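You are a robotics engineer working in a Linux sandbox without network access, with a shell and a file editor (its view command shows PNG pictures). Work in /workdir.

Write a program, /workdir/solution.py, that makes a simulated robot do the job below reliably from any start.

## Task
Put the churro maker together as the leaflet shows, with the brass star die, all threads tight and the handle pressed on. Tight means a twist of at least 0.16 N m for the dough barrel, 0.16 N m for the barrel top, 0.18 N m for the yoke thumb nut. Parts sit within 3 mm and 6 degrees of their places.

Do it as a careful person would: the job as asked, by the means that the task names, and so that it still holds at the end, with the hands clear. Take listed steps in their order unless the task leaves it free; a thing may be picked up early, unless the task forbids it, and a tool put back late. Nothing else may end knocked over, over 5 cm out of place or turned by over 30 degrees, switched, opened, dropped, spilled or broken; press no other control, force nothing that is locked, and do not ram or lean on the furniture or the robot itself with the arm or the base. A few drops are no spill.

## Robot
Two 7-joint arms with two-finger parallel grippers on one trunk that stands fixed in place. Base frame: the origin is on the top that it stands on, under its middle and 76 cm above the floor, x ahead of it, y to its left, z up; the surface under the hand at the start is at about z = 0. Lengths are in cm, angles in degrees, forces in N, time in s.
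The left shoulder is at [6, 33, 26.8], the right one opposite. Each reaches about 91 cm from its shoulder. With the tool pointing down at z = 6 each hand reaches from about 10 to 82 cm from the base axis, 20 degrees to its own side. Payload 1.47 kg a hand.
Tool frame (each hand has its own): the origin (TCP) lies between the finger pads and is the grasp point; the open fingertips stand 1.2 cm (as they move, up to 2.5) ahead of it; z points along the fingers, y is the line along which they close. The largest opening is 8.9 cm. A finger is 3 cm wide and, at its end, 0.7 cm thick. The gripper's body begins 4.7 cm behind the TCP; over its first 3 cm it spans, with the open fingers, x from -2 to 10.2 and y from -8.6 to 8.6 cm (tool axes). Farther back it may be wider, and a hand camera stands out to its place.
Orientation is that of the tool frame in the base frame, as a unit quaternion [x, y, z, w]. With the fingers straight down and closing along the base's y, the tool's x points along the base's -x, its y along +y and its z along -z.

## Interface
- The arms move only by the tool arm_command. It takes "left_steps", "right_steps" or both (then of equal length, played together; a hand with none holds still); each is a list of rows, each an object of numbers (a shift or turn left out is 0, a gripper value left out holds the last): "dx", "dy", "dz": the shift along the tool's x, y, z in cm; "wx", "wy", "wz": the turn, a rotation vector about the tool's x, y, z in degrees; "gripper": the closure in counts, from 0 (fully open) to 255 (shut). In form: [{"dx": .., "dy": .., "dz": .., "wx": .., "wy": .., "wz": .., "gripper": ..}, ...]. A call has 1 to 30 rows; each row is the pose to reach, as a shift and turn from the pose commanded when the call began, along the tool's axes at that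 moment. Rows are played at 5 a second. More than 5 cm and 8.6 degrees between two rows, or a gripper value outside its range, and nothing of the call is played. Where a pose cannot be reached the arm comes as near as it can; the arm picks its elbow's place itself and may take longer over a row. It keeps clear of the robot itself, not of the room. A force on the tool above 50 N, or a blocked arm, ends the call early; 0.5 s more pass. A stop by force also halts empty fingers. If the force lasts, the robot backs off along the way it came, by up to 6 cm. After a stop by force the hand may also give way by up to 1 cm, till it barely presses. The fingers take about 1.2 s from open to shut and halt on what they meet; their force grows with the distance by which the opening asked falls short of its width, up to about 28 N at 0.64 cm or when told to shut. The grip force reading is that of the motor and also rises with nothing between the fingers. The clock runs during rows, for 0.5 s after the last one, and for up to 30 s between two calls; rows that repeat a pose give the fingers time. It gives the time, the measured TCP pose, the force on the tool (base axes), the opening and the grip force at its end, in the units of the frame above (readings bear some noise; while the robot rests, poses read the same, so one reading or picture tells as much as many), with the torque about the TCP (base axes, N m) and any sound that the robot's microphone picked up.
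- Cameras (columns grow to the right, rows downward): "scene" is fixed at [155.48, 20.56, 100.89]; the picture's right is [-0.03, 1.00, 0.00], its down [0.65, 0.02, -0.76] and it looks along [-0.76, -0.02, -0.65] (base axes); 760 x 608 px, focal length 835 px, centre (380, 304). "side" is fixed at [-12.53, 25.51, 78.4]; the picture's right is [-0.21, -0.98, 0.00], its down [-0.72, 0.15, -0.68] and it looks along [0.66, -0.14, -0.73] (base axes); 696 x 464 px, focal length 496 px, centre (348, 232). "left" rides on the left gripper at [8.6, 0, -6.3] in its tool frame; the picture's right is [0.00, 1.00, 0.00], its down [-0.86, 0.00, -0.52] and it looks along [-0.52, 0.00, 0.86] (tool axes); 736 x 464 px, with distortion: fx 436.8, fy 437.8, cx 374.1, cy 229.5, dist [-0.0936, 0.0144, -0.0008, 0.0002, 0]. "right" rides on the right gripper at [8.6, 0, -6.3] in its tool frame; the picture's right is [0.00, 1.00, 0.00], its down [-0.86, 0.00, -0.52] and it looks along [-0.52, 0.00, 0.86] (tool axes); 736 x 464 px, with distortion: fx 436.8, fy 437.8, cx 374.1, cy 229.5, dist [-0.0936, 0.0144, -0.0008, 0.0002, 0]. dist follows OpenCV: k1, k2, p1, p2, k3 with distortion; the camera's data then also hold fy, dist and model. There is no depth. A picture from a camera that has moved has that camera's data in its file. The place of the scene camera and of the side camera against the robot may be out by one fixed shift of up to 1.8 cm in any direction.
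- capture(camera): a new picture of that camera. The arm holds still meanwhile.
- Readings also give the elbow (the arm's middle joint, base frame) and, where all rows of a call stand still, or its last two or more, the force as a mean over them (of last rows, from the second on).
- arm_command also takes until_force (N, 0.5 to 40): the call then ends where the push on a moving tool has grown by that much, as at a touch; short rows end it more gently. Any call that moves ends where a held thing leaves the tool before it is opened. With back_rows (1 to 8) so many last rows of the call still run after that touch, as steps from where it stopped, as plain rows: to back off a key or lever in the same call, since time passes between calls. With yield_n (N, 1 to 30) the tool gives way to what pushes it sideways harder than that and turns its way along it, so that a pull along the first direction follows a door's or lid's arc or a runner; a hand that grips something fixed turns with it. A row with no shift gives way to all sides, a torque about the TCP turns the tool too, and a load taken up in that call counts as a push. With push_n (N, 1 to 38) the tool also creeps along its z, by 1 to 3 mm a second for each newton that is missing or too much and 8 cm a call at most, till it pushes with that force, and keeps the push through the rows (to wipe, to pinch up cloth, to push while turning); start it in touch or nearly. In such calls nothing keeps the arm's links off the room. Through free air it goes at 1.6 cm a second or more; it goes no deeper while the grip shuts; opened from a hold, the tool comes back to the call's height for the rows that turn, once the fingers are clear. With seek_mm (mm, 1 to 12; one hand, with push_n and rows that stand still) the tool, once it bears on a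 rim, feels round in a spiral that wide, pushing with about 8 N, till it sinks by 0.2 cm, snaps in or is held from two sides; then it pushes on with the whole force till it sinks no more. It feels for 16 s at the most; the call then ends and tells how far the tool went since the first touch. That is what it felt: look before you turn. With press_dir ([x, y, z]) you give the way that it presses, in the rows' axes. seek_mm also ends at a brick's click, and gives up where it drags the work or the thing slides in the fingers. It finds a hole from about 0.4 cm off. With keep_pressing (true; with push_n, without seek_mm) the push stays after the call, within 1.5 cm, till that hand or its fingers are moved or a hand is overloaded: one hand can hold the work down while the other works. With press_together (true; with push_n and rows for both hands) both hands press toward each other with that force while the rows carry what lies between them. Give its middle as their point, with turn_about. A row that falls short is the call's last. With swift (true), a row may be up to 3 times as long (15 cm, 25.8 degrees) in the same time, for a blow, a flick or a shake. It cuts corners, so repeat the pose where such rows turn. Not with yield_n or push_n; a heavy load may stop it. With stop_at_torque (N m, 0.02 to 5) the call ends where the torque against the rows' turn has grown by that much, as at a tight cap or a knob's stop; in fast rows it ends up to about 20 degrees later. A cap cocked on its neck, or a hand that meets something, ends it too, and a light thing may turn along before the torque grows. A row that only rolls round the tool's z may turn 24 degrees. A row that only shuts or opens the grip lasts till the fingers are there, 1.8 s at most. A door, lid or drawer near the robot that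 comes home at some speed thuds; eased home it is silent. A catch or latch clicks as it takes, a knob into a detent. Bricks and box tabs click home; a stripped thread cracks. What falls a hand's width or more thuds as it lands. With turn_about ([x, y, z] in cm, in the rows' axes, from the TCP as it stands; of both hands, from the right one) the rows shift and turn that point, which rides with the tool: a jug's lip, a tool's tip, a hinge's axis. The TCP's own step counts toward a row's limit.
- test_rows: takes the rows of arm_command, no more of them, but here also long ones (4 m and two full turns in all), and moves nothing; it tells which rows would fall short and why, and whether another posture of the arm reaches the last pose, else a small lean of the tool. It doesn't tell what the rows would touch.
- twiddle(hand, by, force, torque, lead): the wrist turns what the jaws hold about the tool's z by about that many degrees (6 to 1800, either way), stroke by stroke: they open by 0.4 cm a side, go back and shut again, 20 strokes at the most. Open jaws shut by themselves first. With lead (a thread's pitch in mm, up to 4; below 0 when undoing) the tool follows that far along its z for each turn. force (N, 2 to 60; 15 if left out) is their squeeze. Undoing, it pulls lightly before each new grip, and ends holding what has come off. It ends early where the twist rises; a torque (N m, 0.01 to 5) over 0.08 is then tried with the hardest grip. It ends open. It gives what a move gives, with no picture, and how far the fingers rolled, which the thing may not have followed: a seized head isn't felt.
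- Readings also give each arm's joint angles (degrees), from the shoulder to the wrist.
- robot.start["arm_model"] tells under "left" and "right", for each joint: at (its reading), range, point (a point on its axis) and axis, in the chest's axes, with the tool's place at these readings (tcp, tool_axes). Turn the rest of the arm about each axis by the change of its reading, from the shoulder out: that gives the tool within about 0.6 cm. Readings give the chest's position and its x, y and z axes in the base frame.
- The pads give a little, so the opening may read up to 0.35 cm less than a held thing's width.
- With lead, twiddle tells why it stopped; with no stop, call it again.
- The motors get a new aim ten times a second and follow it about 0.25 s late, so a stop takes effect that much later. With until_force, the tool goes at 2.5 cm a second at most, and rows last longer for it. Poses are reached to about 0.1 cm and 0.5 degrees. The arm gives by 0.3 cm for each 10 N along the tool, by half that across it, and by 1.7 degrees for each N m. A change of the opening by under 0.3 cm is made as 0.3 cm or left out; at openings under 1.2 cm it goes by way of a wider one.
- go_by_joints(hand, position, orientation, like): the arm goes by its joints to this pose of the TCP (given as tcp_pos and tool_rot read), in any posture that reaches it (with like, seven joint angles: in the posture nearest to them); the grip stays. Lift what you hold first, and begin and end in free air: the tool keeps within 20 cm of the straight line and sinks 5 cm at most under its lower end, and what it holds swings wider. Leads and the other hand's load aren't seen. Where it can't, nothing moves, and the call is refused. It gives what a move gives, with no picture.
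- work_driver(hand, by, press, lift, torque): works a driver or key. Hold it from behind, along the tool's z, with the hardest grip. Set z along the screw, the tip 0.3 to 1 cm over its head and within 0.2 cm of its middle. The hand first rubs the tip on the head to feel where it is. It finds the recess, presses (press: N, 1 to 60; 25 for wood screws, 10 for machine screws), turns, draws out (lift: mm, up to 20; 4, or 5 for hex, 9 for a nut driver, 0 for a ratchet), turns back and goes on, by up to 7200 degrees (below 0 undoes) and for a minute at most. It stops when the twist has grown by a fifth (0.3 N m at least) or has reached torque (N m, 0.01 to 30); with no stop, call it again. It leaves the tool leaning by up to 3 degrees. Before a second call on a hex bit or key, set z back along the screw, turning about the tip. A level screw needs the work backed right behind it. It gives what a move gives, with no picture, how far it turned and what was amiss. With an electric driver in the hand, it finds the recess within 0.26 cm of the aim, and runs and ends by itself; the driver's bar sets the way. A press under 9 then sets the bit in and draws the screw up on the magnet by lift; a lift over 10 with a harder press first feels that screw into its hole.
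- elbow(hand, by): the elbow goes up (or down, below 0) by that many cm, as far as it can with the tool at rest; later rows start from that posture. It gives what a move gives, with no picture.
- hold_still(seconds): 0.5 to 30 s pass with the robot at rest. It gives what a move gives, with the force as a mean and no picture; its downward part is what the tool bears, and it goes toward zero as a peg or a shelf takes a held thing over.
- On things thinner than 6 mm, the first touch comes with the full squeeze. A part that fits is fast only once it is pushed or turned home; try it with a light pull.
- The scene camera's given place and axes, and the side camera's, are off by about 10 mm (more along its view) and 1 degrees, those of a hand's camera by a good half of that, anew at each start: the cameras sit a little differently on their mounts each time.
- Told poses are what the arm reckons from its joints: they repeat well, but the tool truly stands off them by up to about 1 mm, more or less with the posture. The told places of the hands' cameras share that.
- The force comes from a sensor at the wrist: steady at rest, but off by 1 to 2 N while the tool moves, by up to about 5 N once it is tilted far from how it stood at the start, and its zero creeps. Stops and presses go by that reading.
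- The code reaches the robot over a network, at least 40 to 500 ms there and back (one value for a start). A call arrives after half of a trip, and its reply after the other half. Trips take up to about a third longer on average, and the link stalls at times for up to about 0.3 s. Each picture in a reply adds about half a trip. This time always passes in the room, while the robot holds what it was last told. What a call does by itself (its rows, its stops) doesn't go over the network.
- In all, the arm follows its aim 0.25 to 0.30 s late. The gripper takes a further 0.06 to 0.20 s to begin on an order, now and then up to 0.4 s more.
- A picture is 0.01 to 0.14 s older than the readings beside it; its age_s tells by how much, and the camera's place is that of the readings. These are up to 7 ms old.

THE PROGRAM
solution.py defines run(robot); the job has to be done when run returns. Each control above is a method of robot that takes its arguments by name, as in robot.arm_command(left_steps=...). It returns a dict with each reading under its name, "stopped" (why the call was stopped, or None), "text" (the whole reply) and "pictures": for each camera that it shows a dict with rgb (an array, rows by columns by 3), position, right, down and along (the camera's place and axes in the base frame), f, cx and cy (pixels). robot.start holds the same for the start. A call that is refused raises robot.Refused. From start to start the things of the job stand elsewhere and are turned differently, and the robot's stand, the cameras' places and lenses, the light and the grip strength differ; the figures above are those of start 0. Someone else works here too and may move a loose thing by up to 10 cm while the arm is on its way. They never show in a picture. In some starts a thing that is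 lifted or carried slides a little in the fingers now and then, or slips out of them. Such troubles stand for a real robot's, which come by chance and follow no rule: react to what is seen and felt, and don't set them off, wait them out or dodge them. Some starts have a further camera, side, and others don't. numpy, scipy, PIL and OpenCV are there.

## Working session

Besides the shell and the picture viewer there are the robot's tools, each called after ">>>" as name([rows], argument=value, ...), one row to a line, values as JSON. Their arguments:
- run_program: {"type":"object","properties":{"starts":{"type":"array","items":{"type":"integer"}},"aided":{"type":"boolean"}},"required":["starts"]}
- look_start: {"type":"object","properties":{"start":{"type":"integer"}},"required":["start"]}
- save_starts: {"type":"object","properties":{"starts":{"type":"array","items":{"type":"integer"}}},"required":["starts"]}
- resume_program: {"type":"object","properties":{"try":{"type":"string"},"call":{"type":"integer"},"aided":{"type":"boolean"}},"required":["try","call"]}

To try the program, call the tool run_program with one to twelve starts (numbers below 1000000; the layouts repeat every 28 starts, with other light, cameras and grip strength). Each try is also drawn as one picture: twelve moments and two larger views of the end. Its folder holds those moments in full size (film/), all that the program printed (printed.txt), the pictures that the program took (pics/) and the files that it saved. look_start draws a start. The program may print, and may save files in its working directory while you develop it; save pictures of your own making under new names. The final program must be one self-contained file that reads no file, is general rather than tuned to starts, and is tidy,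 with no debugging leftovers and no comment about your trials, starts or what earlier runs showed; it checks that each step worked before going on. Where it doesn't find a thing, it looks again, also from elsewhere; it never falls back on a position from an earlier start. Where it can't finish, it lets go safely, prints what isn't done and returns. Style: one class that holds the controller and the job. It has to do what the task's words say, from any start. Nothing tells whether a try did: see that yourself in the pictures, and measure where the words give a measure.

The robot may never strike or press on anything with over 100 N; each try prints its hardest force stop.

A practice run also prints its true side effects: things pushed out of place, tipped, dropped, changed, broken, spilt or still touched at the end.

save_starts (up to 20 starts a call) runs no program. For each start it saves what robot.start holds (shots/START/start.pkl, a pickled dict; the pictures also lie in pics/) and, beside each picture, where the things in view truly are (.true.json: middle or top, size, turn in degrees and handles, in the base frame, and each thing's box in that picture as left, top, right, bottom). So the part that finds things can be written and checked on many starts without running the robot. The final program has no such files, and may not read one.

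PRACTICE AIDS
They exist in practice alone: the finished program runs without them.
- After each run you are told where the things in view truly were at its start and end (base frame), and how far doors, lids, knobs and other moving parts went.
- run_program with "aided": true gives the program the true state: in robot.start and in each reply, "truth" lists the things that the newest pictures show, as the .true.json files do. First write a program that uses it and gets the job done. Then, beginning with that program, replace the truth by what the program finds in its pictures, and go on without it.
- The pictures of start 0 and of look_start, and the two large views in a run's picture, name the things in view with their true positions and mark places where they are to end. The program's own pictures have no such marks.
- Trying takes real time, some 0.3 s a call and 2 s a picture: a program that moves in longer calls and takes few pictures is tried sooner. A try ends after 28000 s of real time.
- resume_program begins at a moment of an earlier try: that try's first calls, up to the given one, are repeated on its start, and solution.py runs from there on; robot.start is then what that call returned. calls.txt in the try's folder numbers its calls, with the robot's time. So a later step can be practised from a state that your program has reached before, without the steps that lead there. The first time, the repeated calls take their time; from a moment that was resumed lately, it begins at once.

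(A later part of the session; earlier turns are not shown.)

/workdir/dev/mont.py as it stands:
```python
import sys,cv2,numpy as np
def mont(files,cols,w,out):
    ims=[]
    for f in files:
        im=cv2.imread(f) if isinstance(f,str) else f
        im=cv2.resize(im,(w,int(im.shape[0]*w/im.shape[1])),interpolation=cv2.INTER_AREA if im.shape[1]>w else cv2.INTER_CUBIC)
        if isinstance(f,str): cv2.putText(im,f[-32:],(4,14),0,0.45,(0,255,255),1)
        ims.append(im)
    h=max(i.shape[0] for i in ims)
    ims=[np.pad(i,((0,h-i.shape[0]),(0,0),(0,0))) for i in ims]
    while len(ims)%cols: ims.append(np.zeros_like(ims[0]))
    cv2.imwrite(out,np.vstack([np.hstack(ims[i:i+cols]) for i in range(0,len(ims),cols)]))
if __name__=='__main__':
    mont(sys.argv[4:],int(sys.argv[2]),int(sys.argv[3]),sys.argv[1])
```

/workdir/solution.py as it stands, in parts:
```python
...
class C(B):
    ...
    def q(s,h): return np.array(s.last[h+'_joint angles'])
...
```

View /workdir/v/a.png

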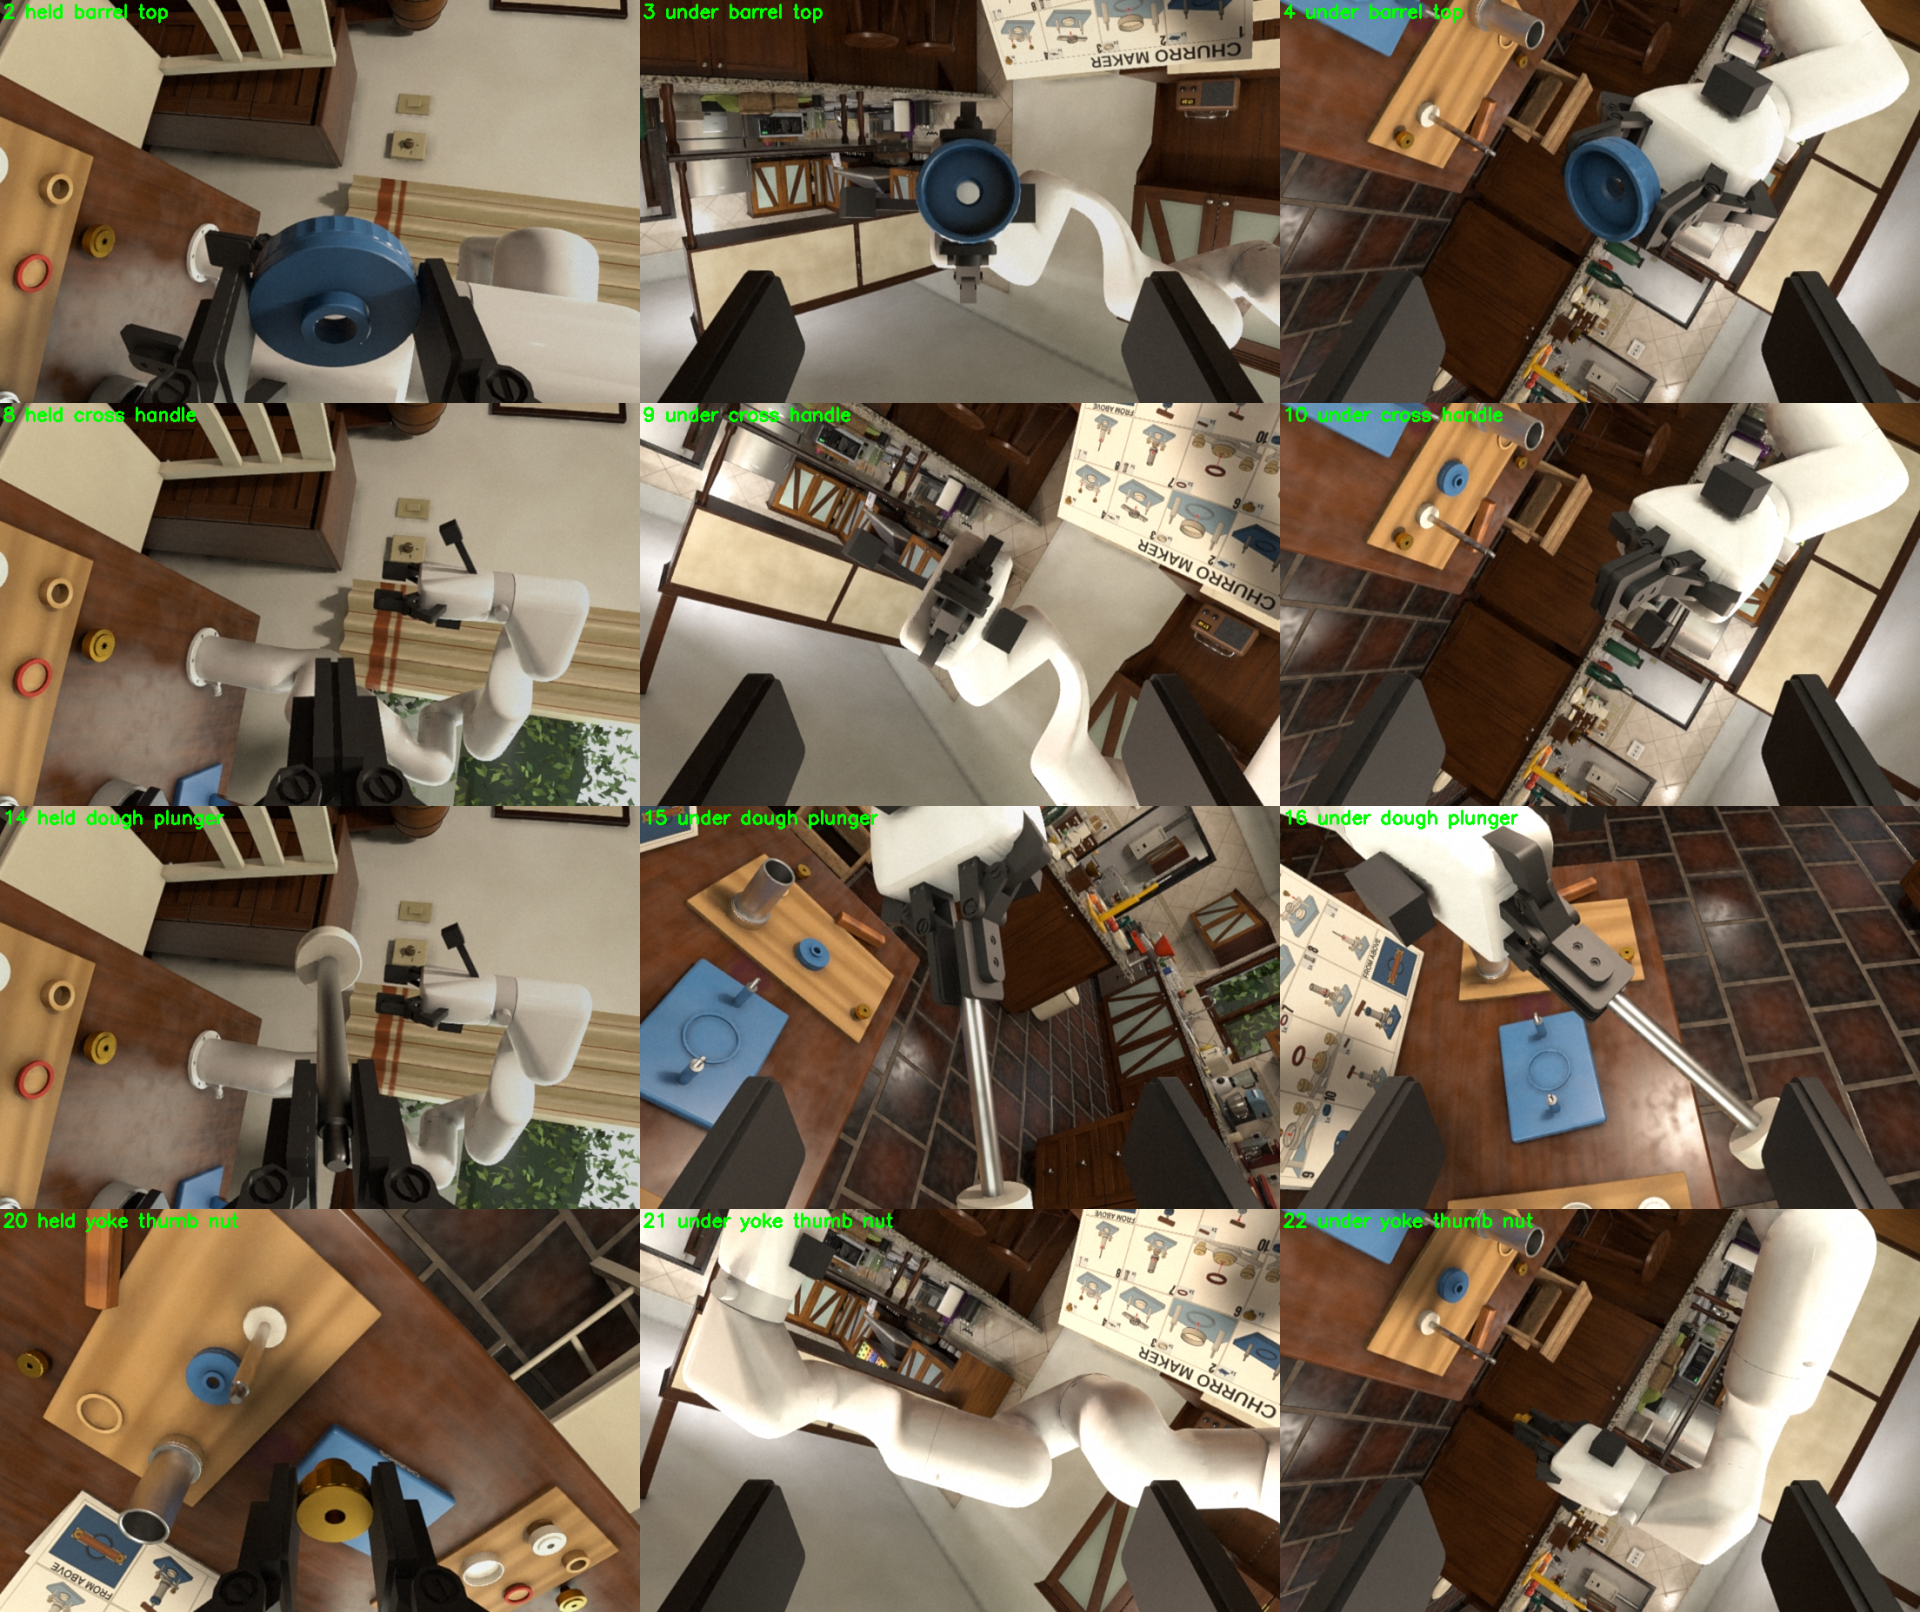

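```bash
mkdir -p /workdir/src && cd /workdir
cat > src/a_geometry.py <<'E'
"""Puts the churro maker together as its leaflet shows.

Every thing is modelled as a few tubes and boxes. The same models serve to find the things in the
pictures, to plan grasps and ways that keep clear, and to check each step.
Lengths are in cm and angles in degrees; poses are 4 x 4 matrices in the base frame.
"""
from functools import lru_cache
from itertools import product
from types import SimpleNamespace as Record

import cv2
import numpy as np
from numpy.lib.stride_tricks import sliding_window_view
from scipy.spatial.transform import Rotation

X, Y, Z = np.eye(3)
BLUE, RED, BRASS, WHITE, STEEL, ORANGE, WOOD, DARK = range(8)


# ---------------------------------------------------------------- poses and solids

def norm(v):
    return np.linalg.norm(v, axis=-1)


def unit(v):
    return v / (norm(v)[..., None] + 1e-12)


def ramp(value, zero, one):
    return np.clip((value - zero) / (one - zero), 0, 1)


def shift(by):
    pose = np.eye(4)
    pose[:3, 3] = by
    return pose


def turn(vector):
    pose = np.eye(4)
    pose[:3, :3] = cv2.Rodrigues(np.radians(vector, dtype=float))[0]
    return pose


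def turn_of(pose):
    return Rotation.from_matrix(pose[..., :3, :3]).as_rotvec(degrees=True)


def inverse(pose):
    return np.linalg.inv(pose)


def apply(pose, points):
    """Carries points by one pose, or by each of a stack of poses."""
    if pose.ndim == 2:
        return points @ pose[:3, :3].T + pose[:3, 3]
    return points @ pose[:, :3, :3].transpose(0, 2, 1) + pose[:, None, :3, 3]


def angle_between(a, b):
    return np.degrees(np.arccos(np.clip((unit(a) * unit(b)).sum(-1), -1, 1)))


def heading(v):
    return np.degrees(np.arctan2(v[..., 1], v[..., 0]))


def wrap(angle, period=360):
    return (angle + period / 2) % period - period / 2


def tube(inner, outer, bottom, top, colour, x=0.0):
    return x, inner, outer, bottom, top, colour


def box(x, y, z, colour):
    return x[0], y[0], z[0], x[1], y[1], z[1], colour


def distance(solid, points):
    """Signed distance from a solid to points given in its own frame."""
    near = np.full(points.shape[:-1], np.inf)
    for x, inner, outer, bottom, top, _ in solid.tubes:
        radius = np.hypot(points[..., 0] - x, points[..., 1])
        across = np.maximum(radius - outer, inner - radius) if inner else radius - outer
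        along = np.maximum(points[..., 2] - top, bottom - points[..., 2])
        outside = np.hypot(np.maximum(across, 0), np.maximum(along, 0))
        near = np.minimum(near, outside + np.minimum(np.maximum(across, along), 0))
    for corners in solid.boxes:
        beyond = np.maximum(corners[:3] - points, points - corners[3:6])
        near = np.minimum(near, norm(np.maximum(beyond, 0)) + np.minimum(beyond.max(-1), 0))
    return near


def cast(solid, eye, rays, skin=0.0):
    """How far each unit ray goes till it meets the solid, shrunk by skin, and the colour there."""
    rays = np.where(abs(rays) < 1e-9, 1e-9, rays)
    hits = []
    if len(solid.tubes):
        x, inner, outer, bottom, top, _ = solid.tubes.T[:, :, None]
        low, high = (bottom + skin - eye[2]) / rays[:, 2], (top - skin - eye[2]) / rays[:, 2]
        flat = rays[:, 0] ** 2 + rays[:, 1] ** 2
        nearest = -((eye[0] - x) * rays[:, 0] + eye[1] * rays[:, 1]) / flat
        miss = (eye[0] - x) ** 2 + eye[1] ** 2 - flat * nearest ** 2
        wall = np.sqrt(np.maximum((outer - skin) ** 2 - miss, 0) / flat)
        bore = np.sqrt(np.maximum((inner + skin * (inner > 0)) ** 2 - miss, 0) / flat)
        enter = np.maximum(np.minimum(low, high), nearest - wall)
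        enter = np.where(abs(enter - nearest) < bore, nearest + bore, enter)
        leave = np.minimum(np.maximum(low, high), nearest + wall)
        hits.append(np.where((enter < leave) & (enter > 0), enter, np.inf))
    if len(solid.boxes):
        low = (solid.boxes[:, :3, None] + skin - eye[:, None]) / rays.T
        high = (solid.boxes[:, 3:6, None] - skin - eye[:, None]) / rays.T
        enter, leave = np.minimum(low, high).max(1), np.maximum(low, high).min(1)
        hits.append(np.where((enter < leave) & (enter > 0), enter, np.inf))
    hits = np.vstack(hits)
    return hits.min(0), solid.colours[hits.argmin(0)]


def bare_solid(tubes=(), boxes=()):
    tubes, boxes = np.array(tubes, float).reshape(-1, 6), np.array(boxes, float).reshape(-1, 7)
    return Record(tubes=tubes, boxes=boxes, colours=np.r_[tubes[:, 5], boxes[:, 6]].astype(int))


def make_solid(tubes=(), boxes=(), marks=(), step=0.3):
    """A solid with points along its edges and round walls; marks are lines drawn on its faces."""
    def line(a, b):
        count = max(int(norm(b - a) / step), 1)
        share = (np.arange(count)[:, None] + 0.5) / count
        return np.c_[a + share * (b - a), np.tile(unit(b - a), (count, 1))]

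    solid = bare_solid(tubes, boxes)
    edges, walls = [], []
    for x, inner, outer, bottom, top, _ in solid.tubes:
        for radius, z in product([r for r in (inner, outer) if r], (bottom, top)):
            a = np.linspace(0, 2 * np.pi, max(int(2 * np.pi * radius / step), 10), endpoint=False)
            edges.append(np.c_[x + radius * np.cos(a), radius * np.sin(a), z + 0 * a,
                               -np.sin(a), np.cos(a), 0 * a])
        walls += [(x, outer, z) for z in np.arange(bottom + step / 2, top - step / 3, step)]
    for corners in solid.boxes:
        for a, axis in product(product(*corners[:6].reshape(2, 3).T), range(3)):
            if a[axis] == corners[axis]:
                edges.append(line(np.array(a), np.where(np.arange(3) == axis, corners[3:6], a)))
    edges = np.unique(np.vstack(edges).round(4), axis=0)
    solid.cloud = edges[:, :3]
    # A true edge has material in one or in three of the four quarters around it.
    up = np.where(abs(edges[:, 5:]) > 0.9, X, Z)
    side = np.cross(edges[:, 3:], up)
    filled = sum(distance(solid, edges[:, :3] + 0.02 * (i * up + j * side)) < 0
                 for i, j in product((-1, 1), repeat=2))
    solid.edges = np.vstack([edges[filled % 2 == 1]] + [line(*np.array(m, float)) for m in marks])
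    solid.walls = np.array(walls).reshape(-1, 3)
    solid.centre = (solid.cloud.min(0) + solid.cloud.max(0)).round(1) / 2
    solid.radius = norm(solid.cloud - solid.centre).max()
    solid.height = solid.cloud[:, 2].max()
    return solid


def clearance(centres, radii, obstacles):
    """The least gap, up to 5 cm, between each set of balls (N x M x 3) and the (solid, pose) pairs."""
    gaps = np.full(centres.shape[:2], 5.0)
    radii = np.broadcast_to(radii, gaps.shape)
    for solid, pose in obstacles:
        offset = centres - apply(pose, solid.centre)
        near = np.einsum("nmk,nmk->nm", offset, offset) < (solid.radius + radii + 5) ** 2
        if near.any():
            gap = distance(solid, apply(inverse(pose), centres[near])) - radii[near]
            gaps[near] = np.minimum(gaps[near], gap)
    return gaps.min(1)

E
cat > src/c_robot.py <<'E'

# ---------------------------------------------------------------- the robot's own shape

FULL_OPENING = 8.9
CAMERA = shift([8.6, 0, -6.3]) @ turn(-31.1 * Y) @ turn(90 * Z)    # in the tool frame
POINT_DOWN = turn(180 * X)


def tip_ahead(opening):
    """How far the fingertips stand ahead of the TCP: they swing on links 5.5 cm long."""
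    return np.sqrt(5.5 ** 2 - (opening / 2 - 0.9) ** 2) - 3.0


def finger_solid(opening):
    """The fingers, a little oversize, as they hide things from the hand's camera."""
    half, tip = opening / 2, tip_ahead(opening)
    blocks = [(1.7, -0.12, 0.85, tip - 4.2, tip + 0.15), (1.2, 0.0, 1.5, tip - 4.2, tip - 0.3),
              (2.0, 0.1, 2.1, tip - 6.0, tip - 3.7), (1.3, 1.0, 4.2, tip - 9.0, tip - 4.2)]
    return bare_solid(boxes=[box((-x, x), sorted((s * (half + a), s * (half + b))), (z0, z1), DARK)
                             for x, a, b, z0, z1 in blocks for s in (-1, 1)])


@lru_cache(maxsize=None)
def gripper_balls(opening):
    """Balls (x, y, z, radius) in the tool frame that fill the gripper and its camera."""
    half, tip = opening / 2, tip_ahead(opening)
    side = [(x, half + 0.33, tip - z, 0.33)
            for x, z in product((-1.25, -0.62, 0, 0.62, 1.25), (0.3, 1.0, 1.8, 2.7, 3.6))]
    side += [(x, half + 0.75, tip - z, 0.5) for x, z in product((-0.45, 0.45), (1.1, 2.0, 2.9))]
    side += [(x, half + 1.1 + k * (0.9 - half), tip - 4.6 - k * (tip + 3), 0.8)
             for x, k in product((-1.05, 0, 1.05), (0, 0.25, 0.5))]
    side += [(0, half + 2.4, tip - 5.9, 1.2), (0, half / 2 + 5.2, -6.8, 1.3), (0, 5.5, -8.8, 1.6)]
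    side += [(0, 1.0, -6.6, 2.0), (0, 3.0, -6.7, 2.1), (0, 2.3, -9.5, 3.1), (0, 1.2, -13, 3.9)]
    side += [(8.9, 0.9, -7.2, 1.8), (9.9, 0.7, -8.8, 1.9)]
    middle = [(7.2, 0, -9.8, 1.3), (5.0, 0, -11, 1.4), (-4.2, 0, -9.8, 2.2), (-4.2, 0, -12, 2.2)]
    return np.array(side + [(x, -y, z, r) for x, y, z, r in side] + middle)


def make_arm(model, chest):
    axis = unit(np.array(model["axis"], float))
    return Record(at=np.array(model["at"], float), limits=np.array(model["range"], float).T, axis=axis,
                  cross=np.array([np.cross(np.eye(3), a) for a in axis]),
                  point=np.vstack([model["point"], model["tcp"]]) + chest,
                  tool=np.array(model["tool_axes"], float).T)


def forward(arm, joints):
    """Tool poses, joint places and joint axes for a stack of postures."""
    count = len(joints)
    angles = np.radians(joints - arm.at)[:, :, None, None]
    turns = np.eye(3) + np.sin(angles) * arm.cross + (1 - np.cos(angles)) * (arm.cross @ arm.cross)
    points, axes = np.empty((count, 7, 3)), np.empty((count, 7, 3))
    rotation, place = np.eye(3), arm.point[0]
    for i in range(7):
        points[:, i], axes[:, i] = place, rotation @ arm.axis[i]
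        rotation = rotation @ turns[:, i]
        place = place + rotation @ (arm.point[i + 1] - arm.point[i])
    tools = np.tile(np.eye(4), (count, 1, 1))
    tools[:, :3, :3], tools[:, :3, 3] = rotation @ arm.tool, place
    return tools, points, axes


def solve(arm, tools):
    """Postures with the elbow up for a stack of tool poses, and which of them reach."""
    offset = tools[:, :3, 3] - 20 * tools[:, :3, 2] - arm.point[0]
    joints = np.tile([0.0, 10, 0, 100, 0, 60, 0], (len(tools), 1))
    joints[:, 0] = heading(offset) * arm.axis[0, 2]
    low, high = arm.limits + [[6], [-6]]
    low[[1, 2, 3, 4, 6]] = -42, -50, 28, -120, -1e4    # the upper arm never leans far back
    high[[2, 4, 6]] = 50, 120, 1e4
    ease = np.array([1, 1, 0.3, 1, 0.8, 1, 2])
    now, _, axes = forward(arm, joints)
    joints[:, 6] = np.degrees(np.arctan2((np.cross(now[:, :3, 0], tools[:, :3, 0]) * axes[:, 6]).sum(1)
                                         + (np.cross(now[:, :3, 1], tools[:, :3, 1]) * axes[:, 6]).sum(1),
                                         (now[:, :3, :2] * tools[:, :3, :2]).sum((1, 2))))
    for step in range(26):
        if step < 18:
            joints[:, [2, 4]] *= 0.75
        now, points, axes = forward(arm, joints)
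        error = np.c_[(tools - now)[:, :3, 3] / 20,
                      np.radians(turn_of(tools[:, :3, :3] @ now[:, :3, :3].transpose(0, 2, 1)))]
        rates = np.concatenate([np.cross(axes, now[:, None, :3, 3] - points) / 20, axes], 2) * ease[:, None]
        gram = rates.transpose(0, 2, 1) @ rates + 1e-3 * np.eye(6)
        change = np.degrees(rates @ np.linalg.solve(gram, error[..., None]))[..., 0] * ease
        change *= 30 / np.maximum(abs(change).max(1, keepdims=True), 30)
        joints = np.clip(joints + change, low, high)
    joints[:, 6] = wrap(joints[:, 6])
    return joints, (norm(error) < 0.005) & (abs(joints[:, 6]) < 166)


def body_balls(arm, joints, opening, load=None):
    """Centres and radii of balls that fill the arm, its gripper and a load given in the tool frame."""
    tools, points, _ = forward(arm, joints)
    balls = gripper_balls(round(opening, 1))
    if load is not None:
        balls = np.vstack([balls, load])
    links = [(1, 2, np.linspace(0.35, 1, 5), 6.0), (3, 4, np.linspace(0, 1, 9), 6.0),
             (4, 6, np.linspace(0.3, 1, 3), 4.6)]
    centres = [points[:, a, None] + k[:, None] * (points[:, b] - points[:, a])[:, None] for a, b, k, _ in links]
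    radii = [np.full(len(k), radius) for _, _, k, radius in links]
    heel = apply(tools, np.array([[0, 0, -20.0], [0, 0, -25.0]]))
    return (np.concatenate([apply(tools, balls[:, :3]), heel] + centres, 1),
            np.concatenate([balls[:, 3], [4.5, 4.5]] + radii))

E
cat src/a_geometry.py src/c_robot.py > /tmp/k.py; cat >> /tmp/k.py <<'E'
import pickle,time
np.set_printoptions(precision=1,suppress=True,linewidth=170)
d=pickle.load(open('shots/0/start.pkl','rb'))
for h in('left','right'):
    arm=make_arm(d['arm_model'][h],np.array(d['chest position']))
    print(forward(arm,np.array([d[h+'_joint angles']]))[0][0,:3,3],d[h+'_tcp_pos'])
arm=make_arm(d['arm_model']['left'],np.array(d['chest position']))
print(CAMERA)
print(forward(arm,np.array([[-3.6, -1.1, 2.1, 137.7, 0.0, 43.5, -139.3]]))[0][0])
for z in (3,12,25,35):
  for tilt in(-30,0,15,30,45,60,90):
    rs=np.arange(10,95); T=np.array([shift([6+r,33,z])@turn(-tilt*Y)@POINT_DOWN for r in rs])
    t=time.time(); q,ok=solve(arm,T); print(z,tilt,rs[ok].min(),rs[ok].max(),ok.sum(),q[ok][0],q[ok][-1],round(time.time()-t,3))
for yaw in(0,20,45,90,135,180):
    T=np.array([shift([56,33,8])@turn(yaw*Z)@turn(-tilt*Y)@POINT_DOWN for tilt in(45,60,90)]); q,ok=solve(arm,T); print(yaw,*q,ok)
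E
python3 /tmp/k.py
```

```text
[51.5 33.8 31.9] [51.49, 33.83, 31.86]
[38.4 -7.8 33.1] [38.39, -7.75, 33.09]
[[ 0.  -0.9 -0.5  8.6]
 [ 1.   0.   0.   0. ]
 [ 0.  -0.5  0.9 -6.3]
 [ 0.   0.   0.   1. ]]
[[-0.7 -0.7 -0.  47.4]
 [-0.7  0.7  0.  34.1]
 [ 0.   0.  -1.  11.9]
 [ 0.   0.   0.   1. ]]
3 -30 11 59 49 [  0.  -18.5  -0.  174.3   0.   54.1   0. ] [  0.   75.1   0.   29.5   0.  105.5   0. ] 0.015
3 0 25 72 48 [  0.  -15.4  -0.  173.2   0.   22.3   0. ] [ 0.  71.5 -0.  36.8 -0.  71.7  0. ] 0.014
3 15 31 78 48 [ -0.   -6.3   0.  173.3  -0.1  -2.    0.1] [ 0.  73.2 -0.  38.3 -0.  53.5  0. ] 0.014
3 30 35 83 49 [  0.1   8.2  -0.  173.5   0.1 -31.7   0. ] [ 0.  77.6 -0.  37.2 -0.  35.1  0. ] 0.014
3 45 35 86 52 [  0.1  30.2  -0.  174.2   0.1 -69.4   0. ] [ 0.  81.6 -0.  39.  -0.  14.4  0. ] 0.014
3 60 41 87 47 [  0.   47.8   0.  160.5   0.1 -88.3   0. ] [ 0.  88.5 -0.  37.  -0.  -5.5  0.1] 0.014
3 90 63 81 19 [  0.   74.7   0.  103.7   0.  -88.5  -0. ] [  0.  101.9   0.   36.    0.  -47.9  -0. ] 0.014
12 -30 11 58 48 [  0.  -39.8  -0.  168.8   0.   81.1   0. ] [  0.   64.8   0.   33.6   0.  111.6   0. ] 0.014
12 0 24 71 48 [  0.  -40.2  -0.  169.8   0.   50.4   0. ] [ 0.  61.7 -0.  40.  -0.  78.3  0. ] 0.014
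12 15 29 78 50 [  0.  -38.6   0.  174.3  -0.   29.3   0. ] [ 0.  68.4 -0.  32.4 -0.  64.2  0. ] 0.014
12 30 36 83 48 [ -0.  -22.    0.  173.4  -0.1  -1.4   0.1] [ 0.  67.9 -0.  40.3 -0.  41.8  0. ] 0.014
12 45 40 87 48 [  0.1  -3.6   0.  173.2   0.1 -34.6  -0. ] [ 0.  73.4 -0.  39.2 -0.  22.3  0. ] 0.014
12 60 39 89 51 [  0.1  18.7   0.  174.9   0.1 -73.6   0. ] [ 0.  80.7 -0.  36.1 -0.   3.2  0.1] 0.014
12 90 61 85 25 [  0.   56.9   0.  121.1   0.  -88.1  -0. ] [  0.   92.1   0.   37.9   0.  -40.   -0. ] 0.014
25 -30 14 54 41 [  0.  -41.   -0.  147.3   0.  103.7   0. ] [  0.   49.2   0.   40.    0.  120.8   0. ] 0.014
25 0 27 68 42 [  0.  -41.8  -0.  148.6   0.   73.2   0. ] [ 0.  53.2 -0.  33.8 -0.  93.   0. ] 0.014
25 15 33 75 43 [  0.  -41.4   0.  152.9  -0.   53.4   0. ] [ 0.  54.7 -0.  35.7 -0.  74.5  0. ] 0.014
25 30 37 81 45 [  0.  -42.    0.  160.5  -0.   31.6   0. ] [ 0.  55.6 -0.  41.3 -0.  53.1  0. ] 0.013
25 45 39 86 48 [  0.  -41.6   0.  169.8  -0.    6.7   0.1] [ 0.  60.3 -0.  41.8 -0.  32.8  0. ] 0.014
25 60 42 89 48 [  0.  -26.1   0.  173.4   0.1 -27.3  -0. ] [ 0.  65.7 -0.  42.5 -0.  11.8  0. ] 0.014
25 90 50 88 39 [  0.   23.9   0.  154.6   0.  -88.5  -0. ] [  0.   78.   -0.   41.9   0.  -29.9  -0. ] 0.014
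35 -30 13 49 37 [  0.  -41.4  -0.  131.1   0.  120.3   0. ] [  0.   39.    0.   40.4   0.  130.6   0. ] 0.014
35 0 27 63 37 [  0.  -40.4  -0.  131.3   0.   89.    0. ] [  0.   41.8  -0.   36.5  -0.  101.7   0. ] 0.014
35 15 33 71 39 [  0.  -41.6   0.  136.7  -0.   69.9   0. ] [ 0.  47.3 -0.  31.7 -0.  85.9  0. ] 0.014
35 30 39 78 40 [  0.  -40.5   0.  143.1  -0.   47.4   0. ] [ 0.  49.1 -0.  36.1 -0.  64.8  0. ] 0.014
35 45 42 84 43 [  0.  -41.7   0.  152.8  -0.   23.9   0. ] [ 0.  54.3 -0.  36.2 -0.  44.5  0. ] 0.014
35 60 43 88 46 [ -0.  -41.2   0.  163.1  -0.1  -1.9   0.1] [ 0.  59.4 -0.  37.6 -0.  23.1  0. ] 0.014
35 90 42 89 48 [  0.1 -14.8   0.  173.4   0.1 -68.6  -0. ] [  0.   71.   -0.   38.2   0.1 -19.2  -0.1] 0.013
0 [  0.   18.9  -0.  152.6   0.1 -36.5  -0. ] [  0.   32.8  -0.  152.5   0.  -65.3   0. ] [  0.   63.7  -0.  137.6   0.  -89.    0. ] [ True  True False]
20 [   1.7   11.7   -1.5  135.8 -120.    17.5  142.5] [   9.6   11.9   -1.8  143.6 -120.    39.1  162.5] [  28.2   30.1   -7.6  149.1 -120.    86.7 -177.9] [False False False]
45 [ 11.7  13.6  -2.7 134.6 -87.6  34.4 131.8] [  19.    17.3   -2.8  136.2 -100.8   50.   149.8] [  32.3   35.8   -4.7  133.  -105.8   84.2  169.9] [ True  True False]
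90 [ 19.3  28.2  -2.9 110.9 -46.4  65.6 136.1] [ 24.9  36.1  -3.5 105.2 -53.3  78.  142.8] [ 31.9  55.7  -5.   91.4 -63.1 102.3 148.9] [ True  True  True]
135 [ 12.6  46.8  -1.8  77.4 -22.1  94.9 152. ] [ 15.6  62.1  -2.5  56.9 -27.3 113.7 149.8] [  11.6  112.   -14.9   28.  -120.   154.    42.9] [ True  True False]
180 [ -0.   58.2  -0.   56.   -0.  110.8 180. ] [  -0.1  112.     0.1   28.     0.8  172.  -179. ] [  1.4 112.   -1.2  28.   -9.7 172.  167.7] [False False False]
```

```bash
cd /workdir && cat > dev/crop.py <<'E'
import pickle,sys; sys.path.insert(0,'dev')
import cv2,numpy as np
from mont import mont
C={}
def crop(run,i,x,y,w):
    if run not in C: C[run]=pickle.load(open(f'runs/{run}/pics.pkl','rb'))
    im=C[run][i]['rgb'][...,::-1]; S=480/w
    im=cv2.warpAffine(np.ascontiguousarray(im),np.array([[S,0,240-S*x],[0,S,240-S*y]]),(480,480),flags=cv2.INTER_CUBIC)
    im=(255*(im/255)**.75).astype(np.uint8); cv2.putText(im,f'{run} {i}',(3,15),0,.5,(0,255,0)); return im
if __name__=='__main__':
    a='005_start0';b='008_start39';c='007_start20';d='008_start13'
    L=[(c,20,385,330,160),(d,2,385,300,260),(c,2,385,335,240),(c,3,378,220,160),(a,26,370,235,180),(a,19,380,235,300),(a,20,368,230,260),(c,14,380,290,340),(a,27,270,230,240),(a,28,300,290,220),(a,24,370,230,300),(d,11,370,230,300),(d,12,370,230,300),(b,22,380,300,400),(b,15,380,250,400),(b,29,380,200,300)]
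    mont([crop(*l) for l in L],4,480,'v/a.png')
E
python3 dev/crop.py
```

```text
(no output)
```

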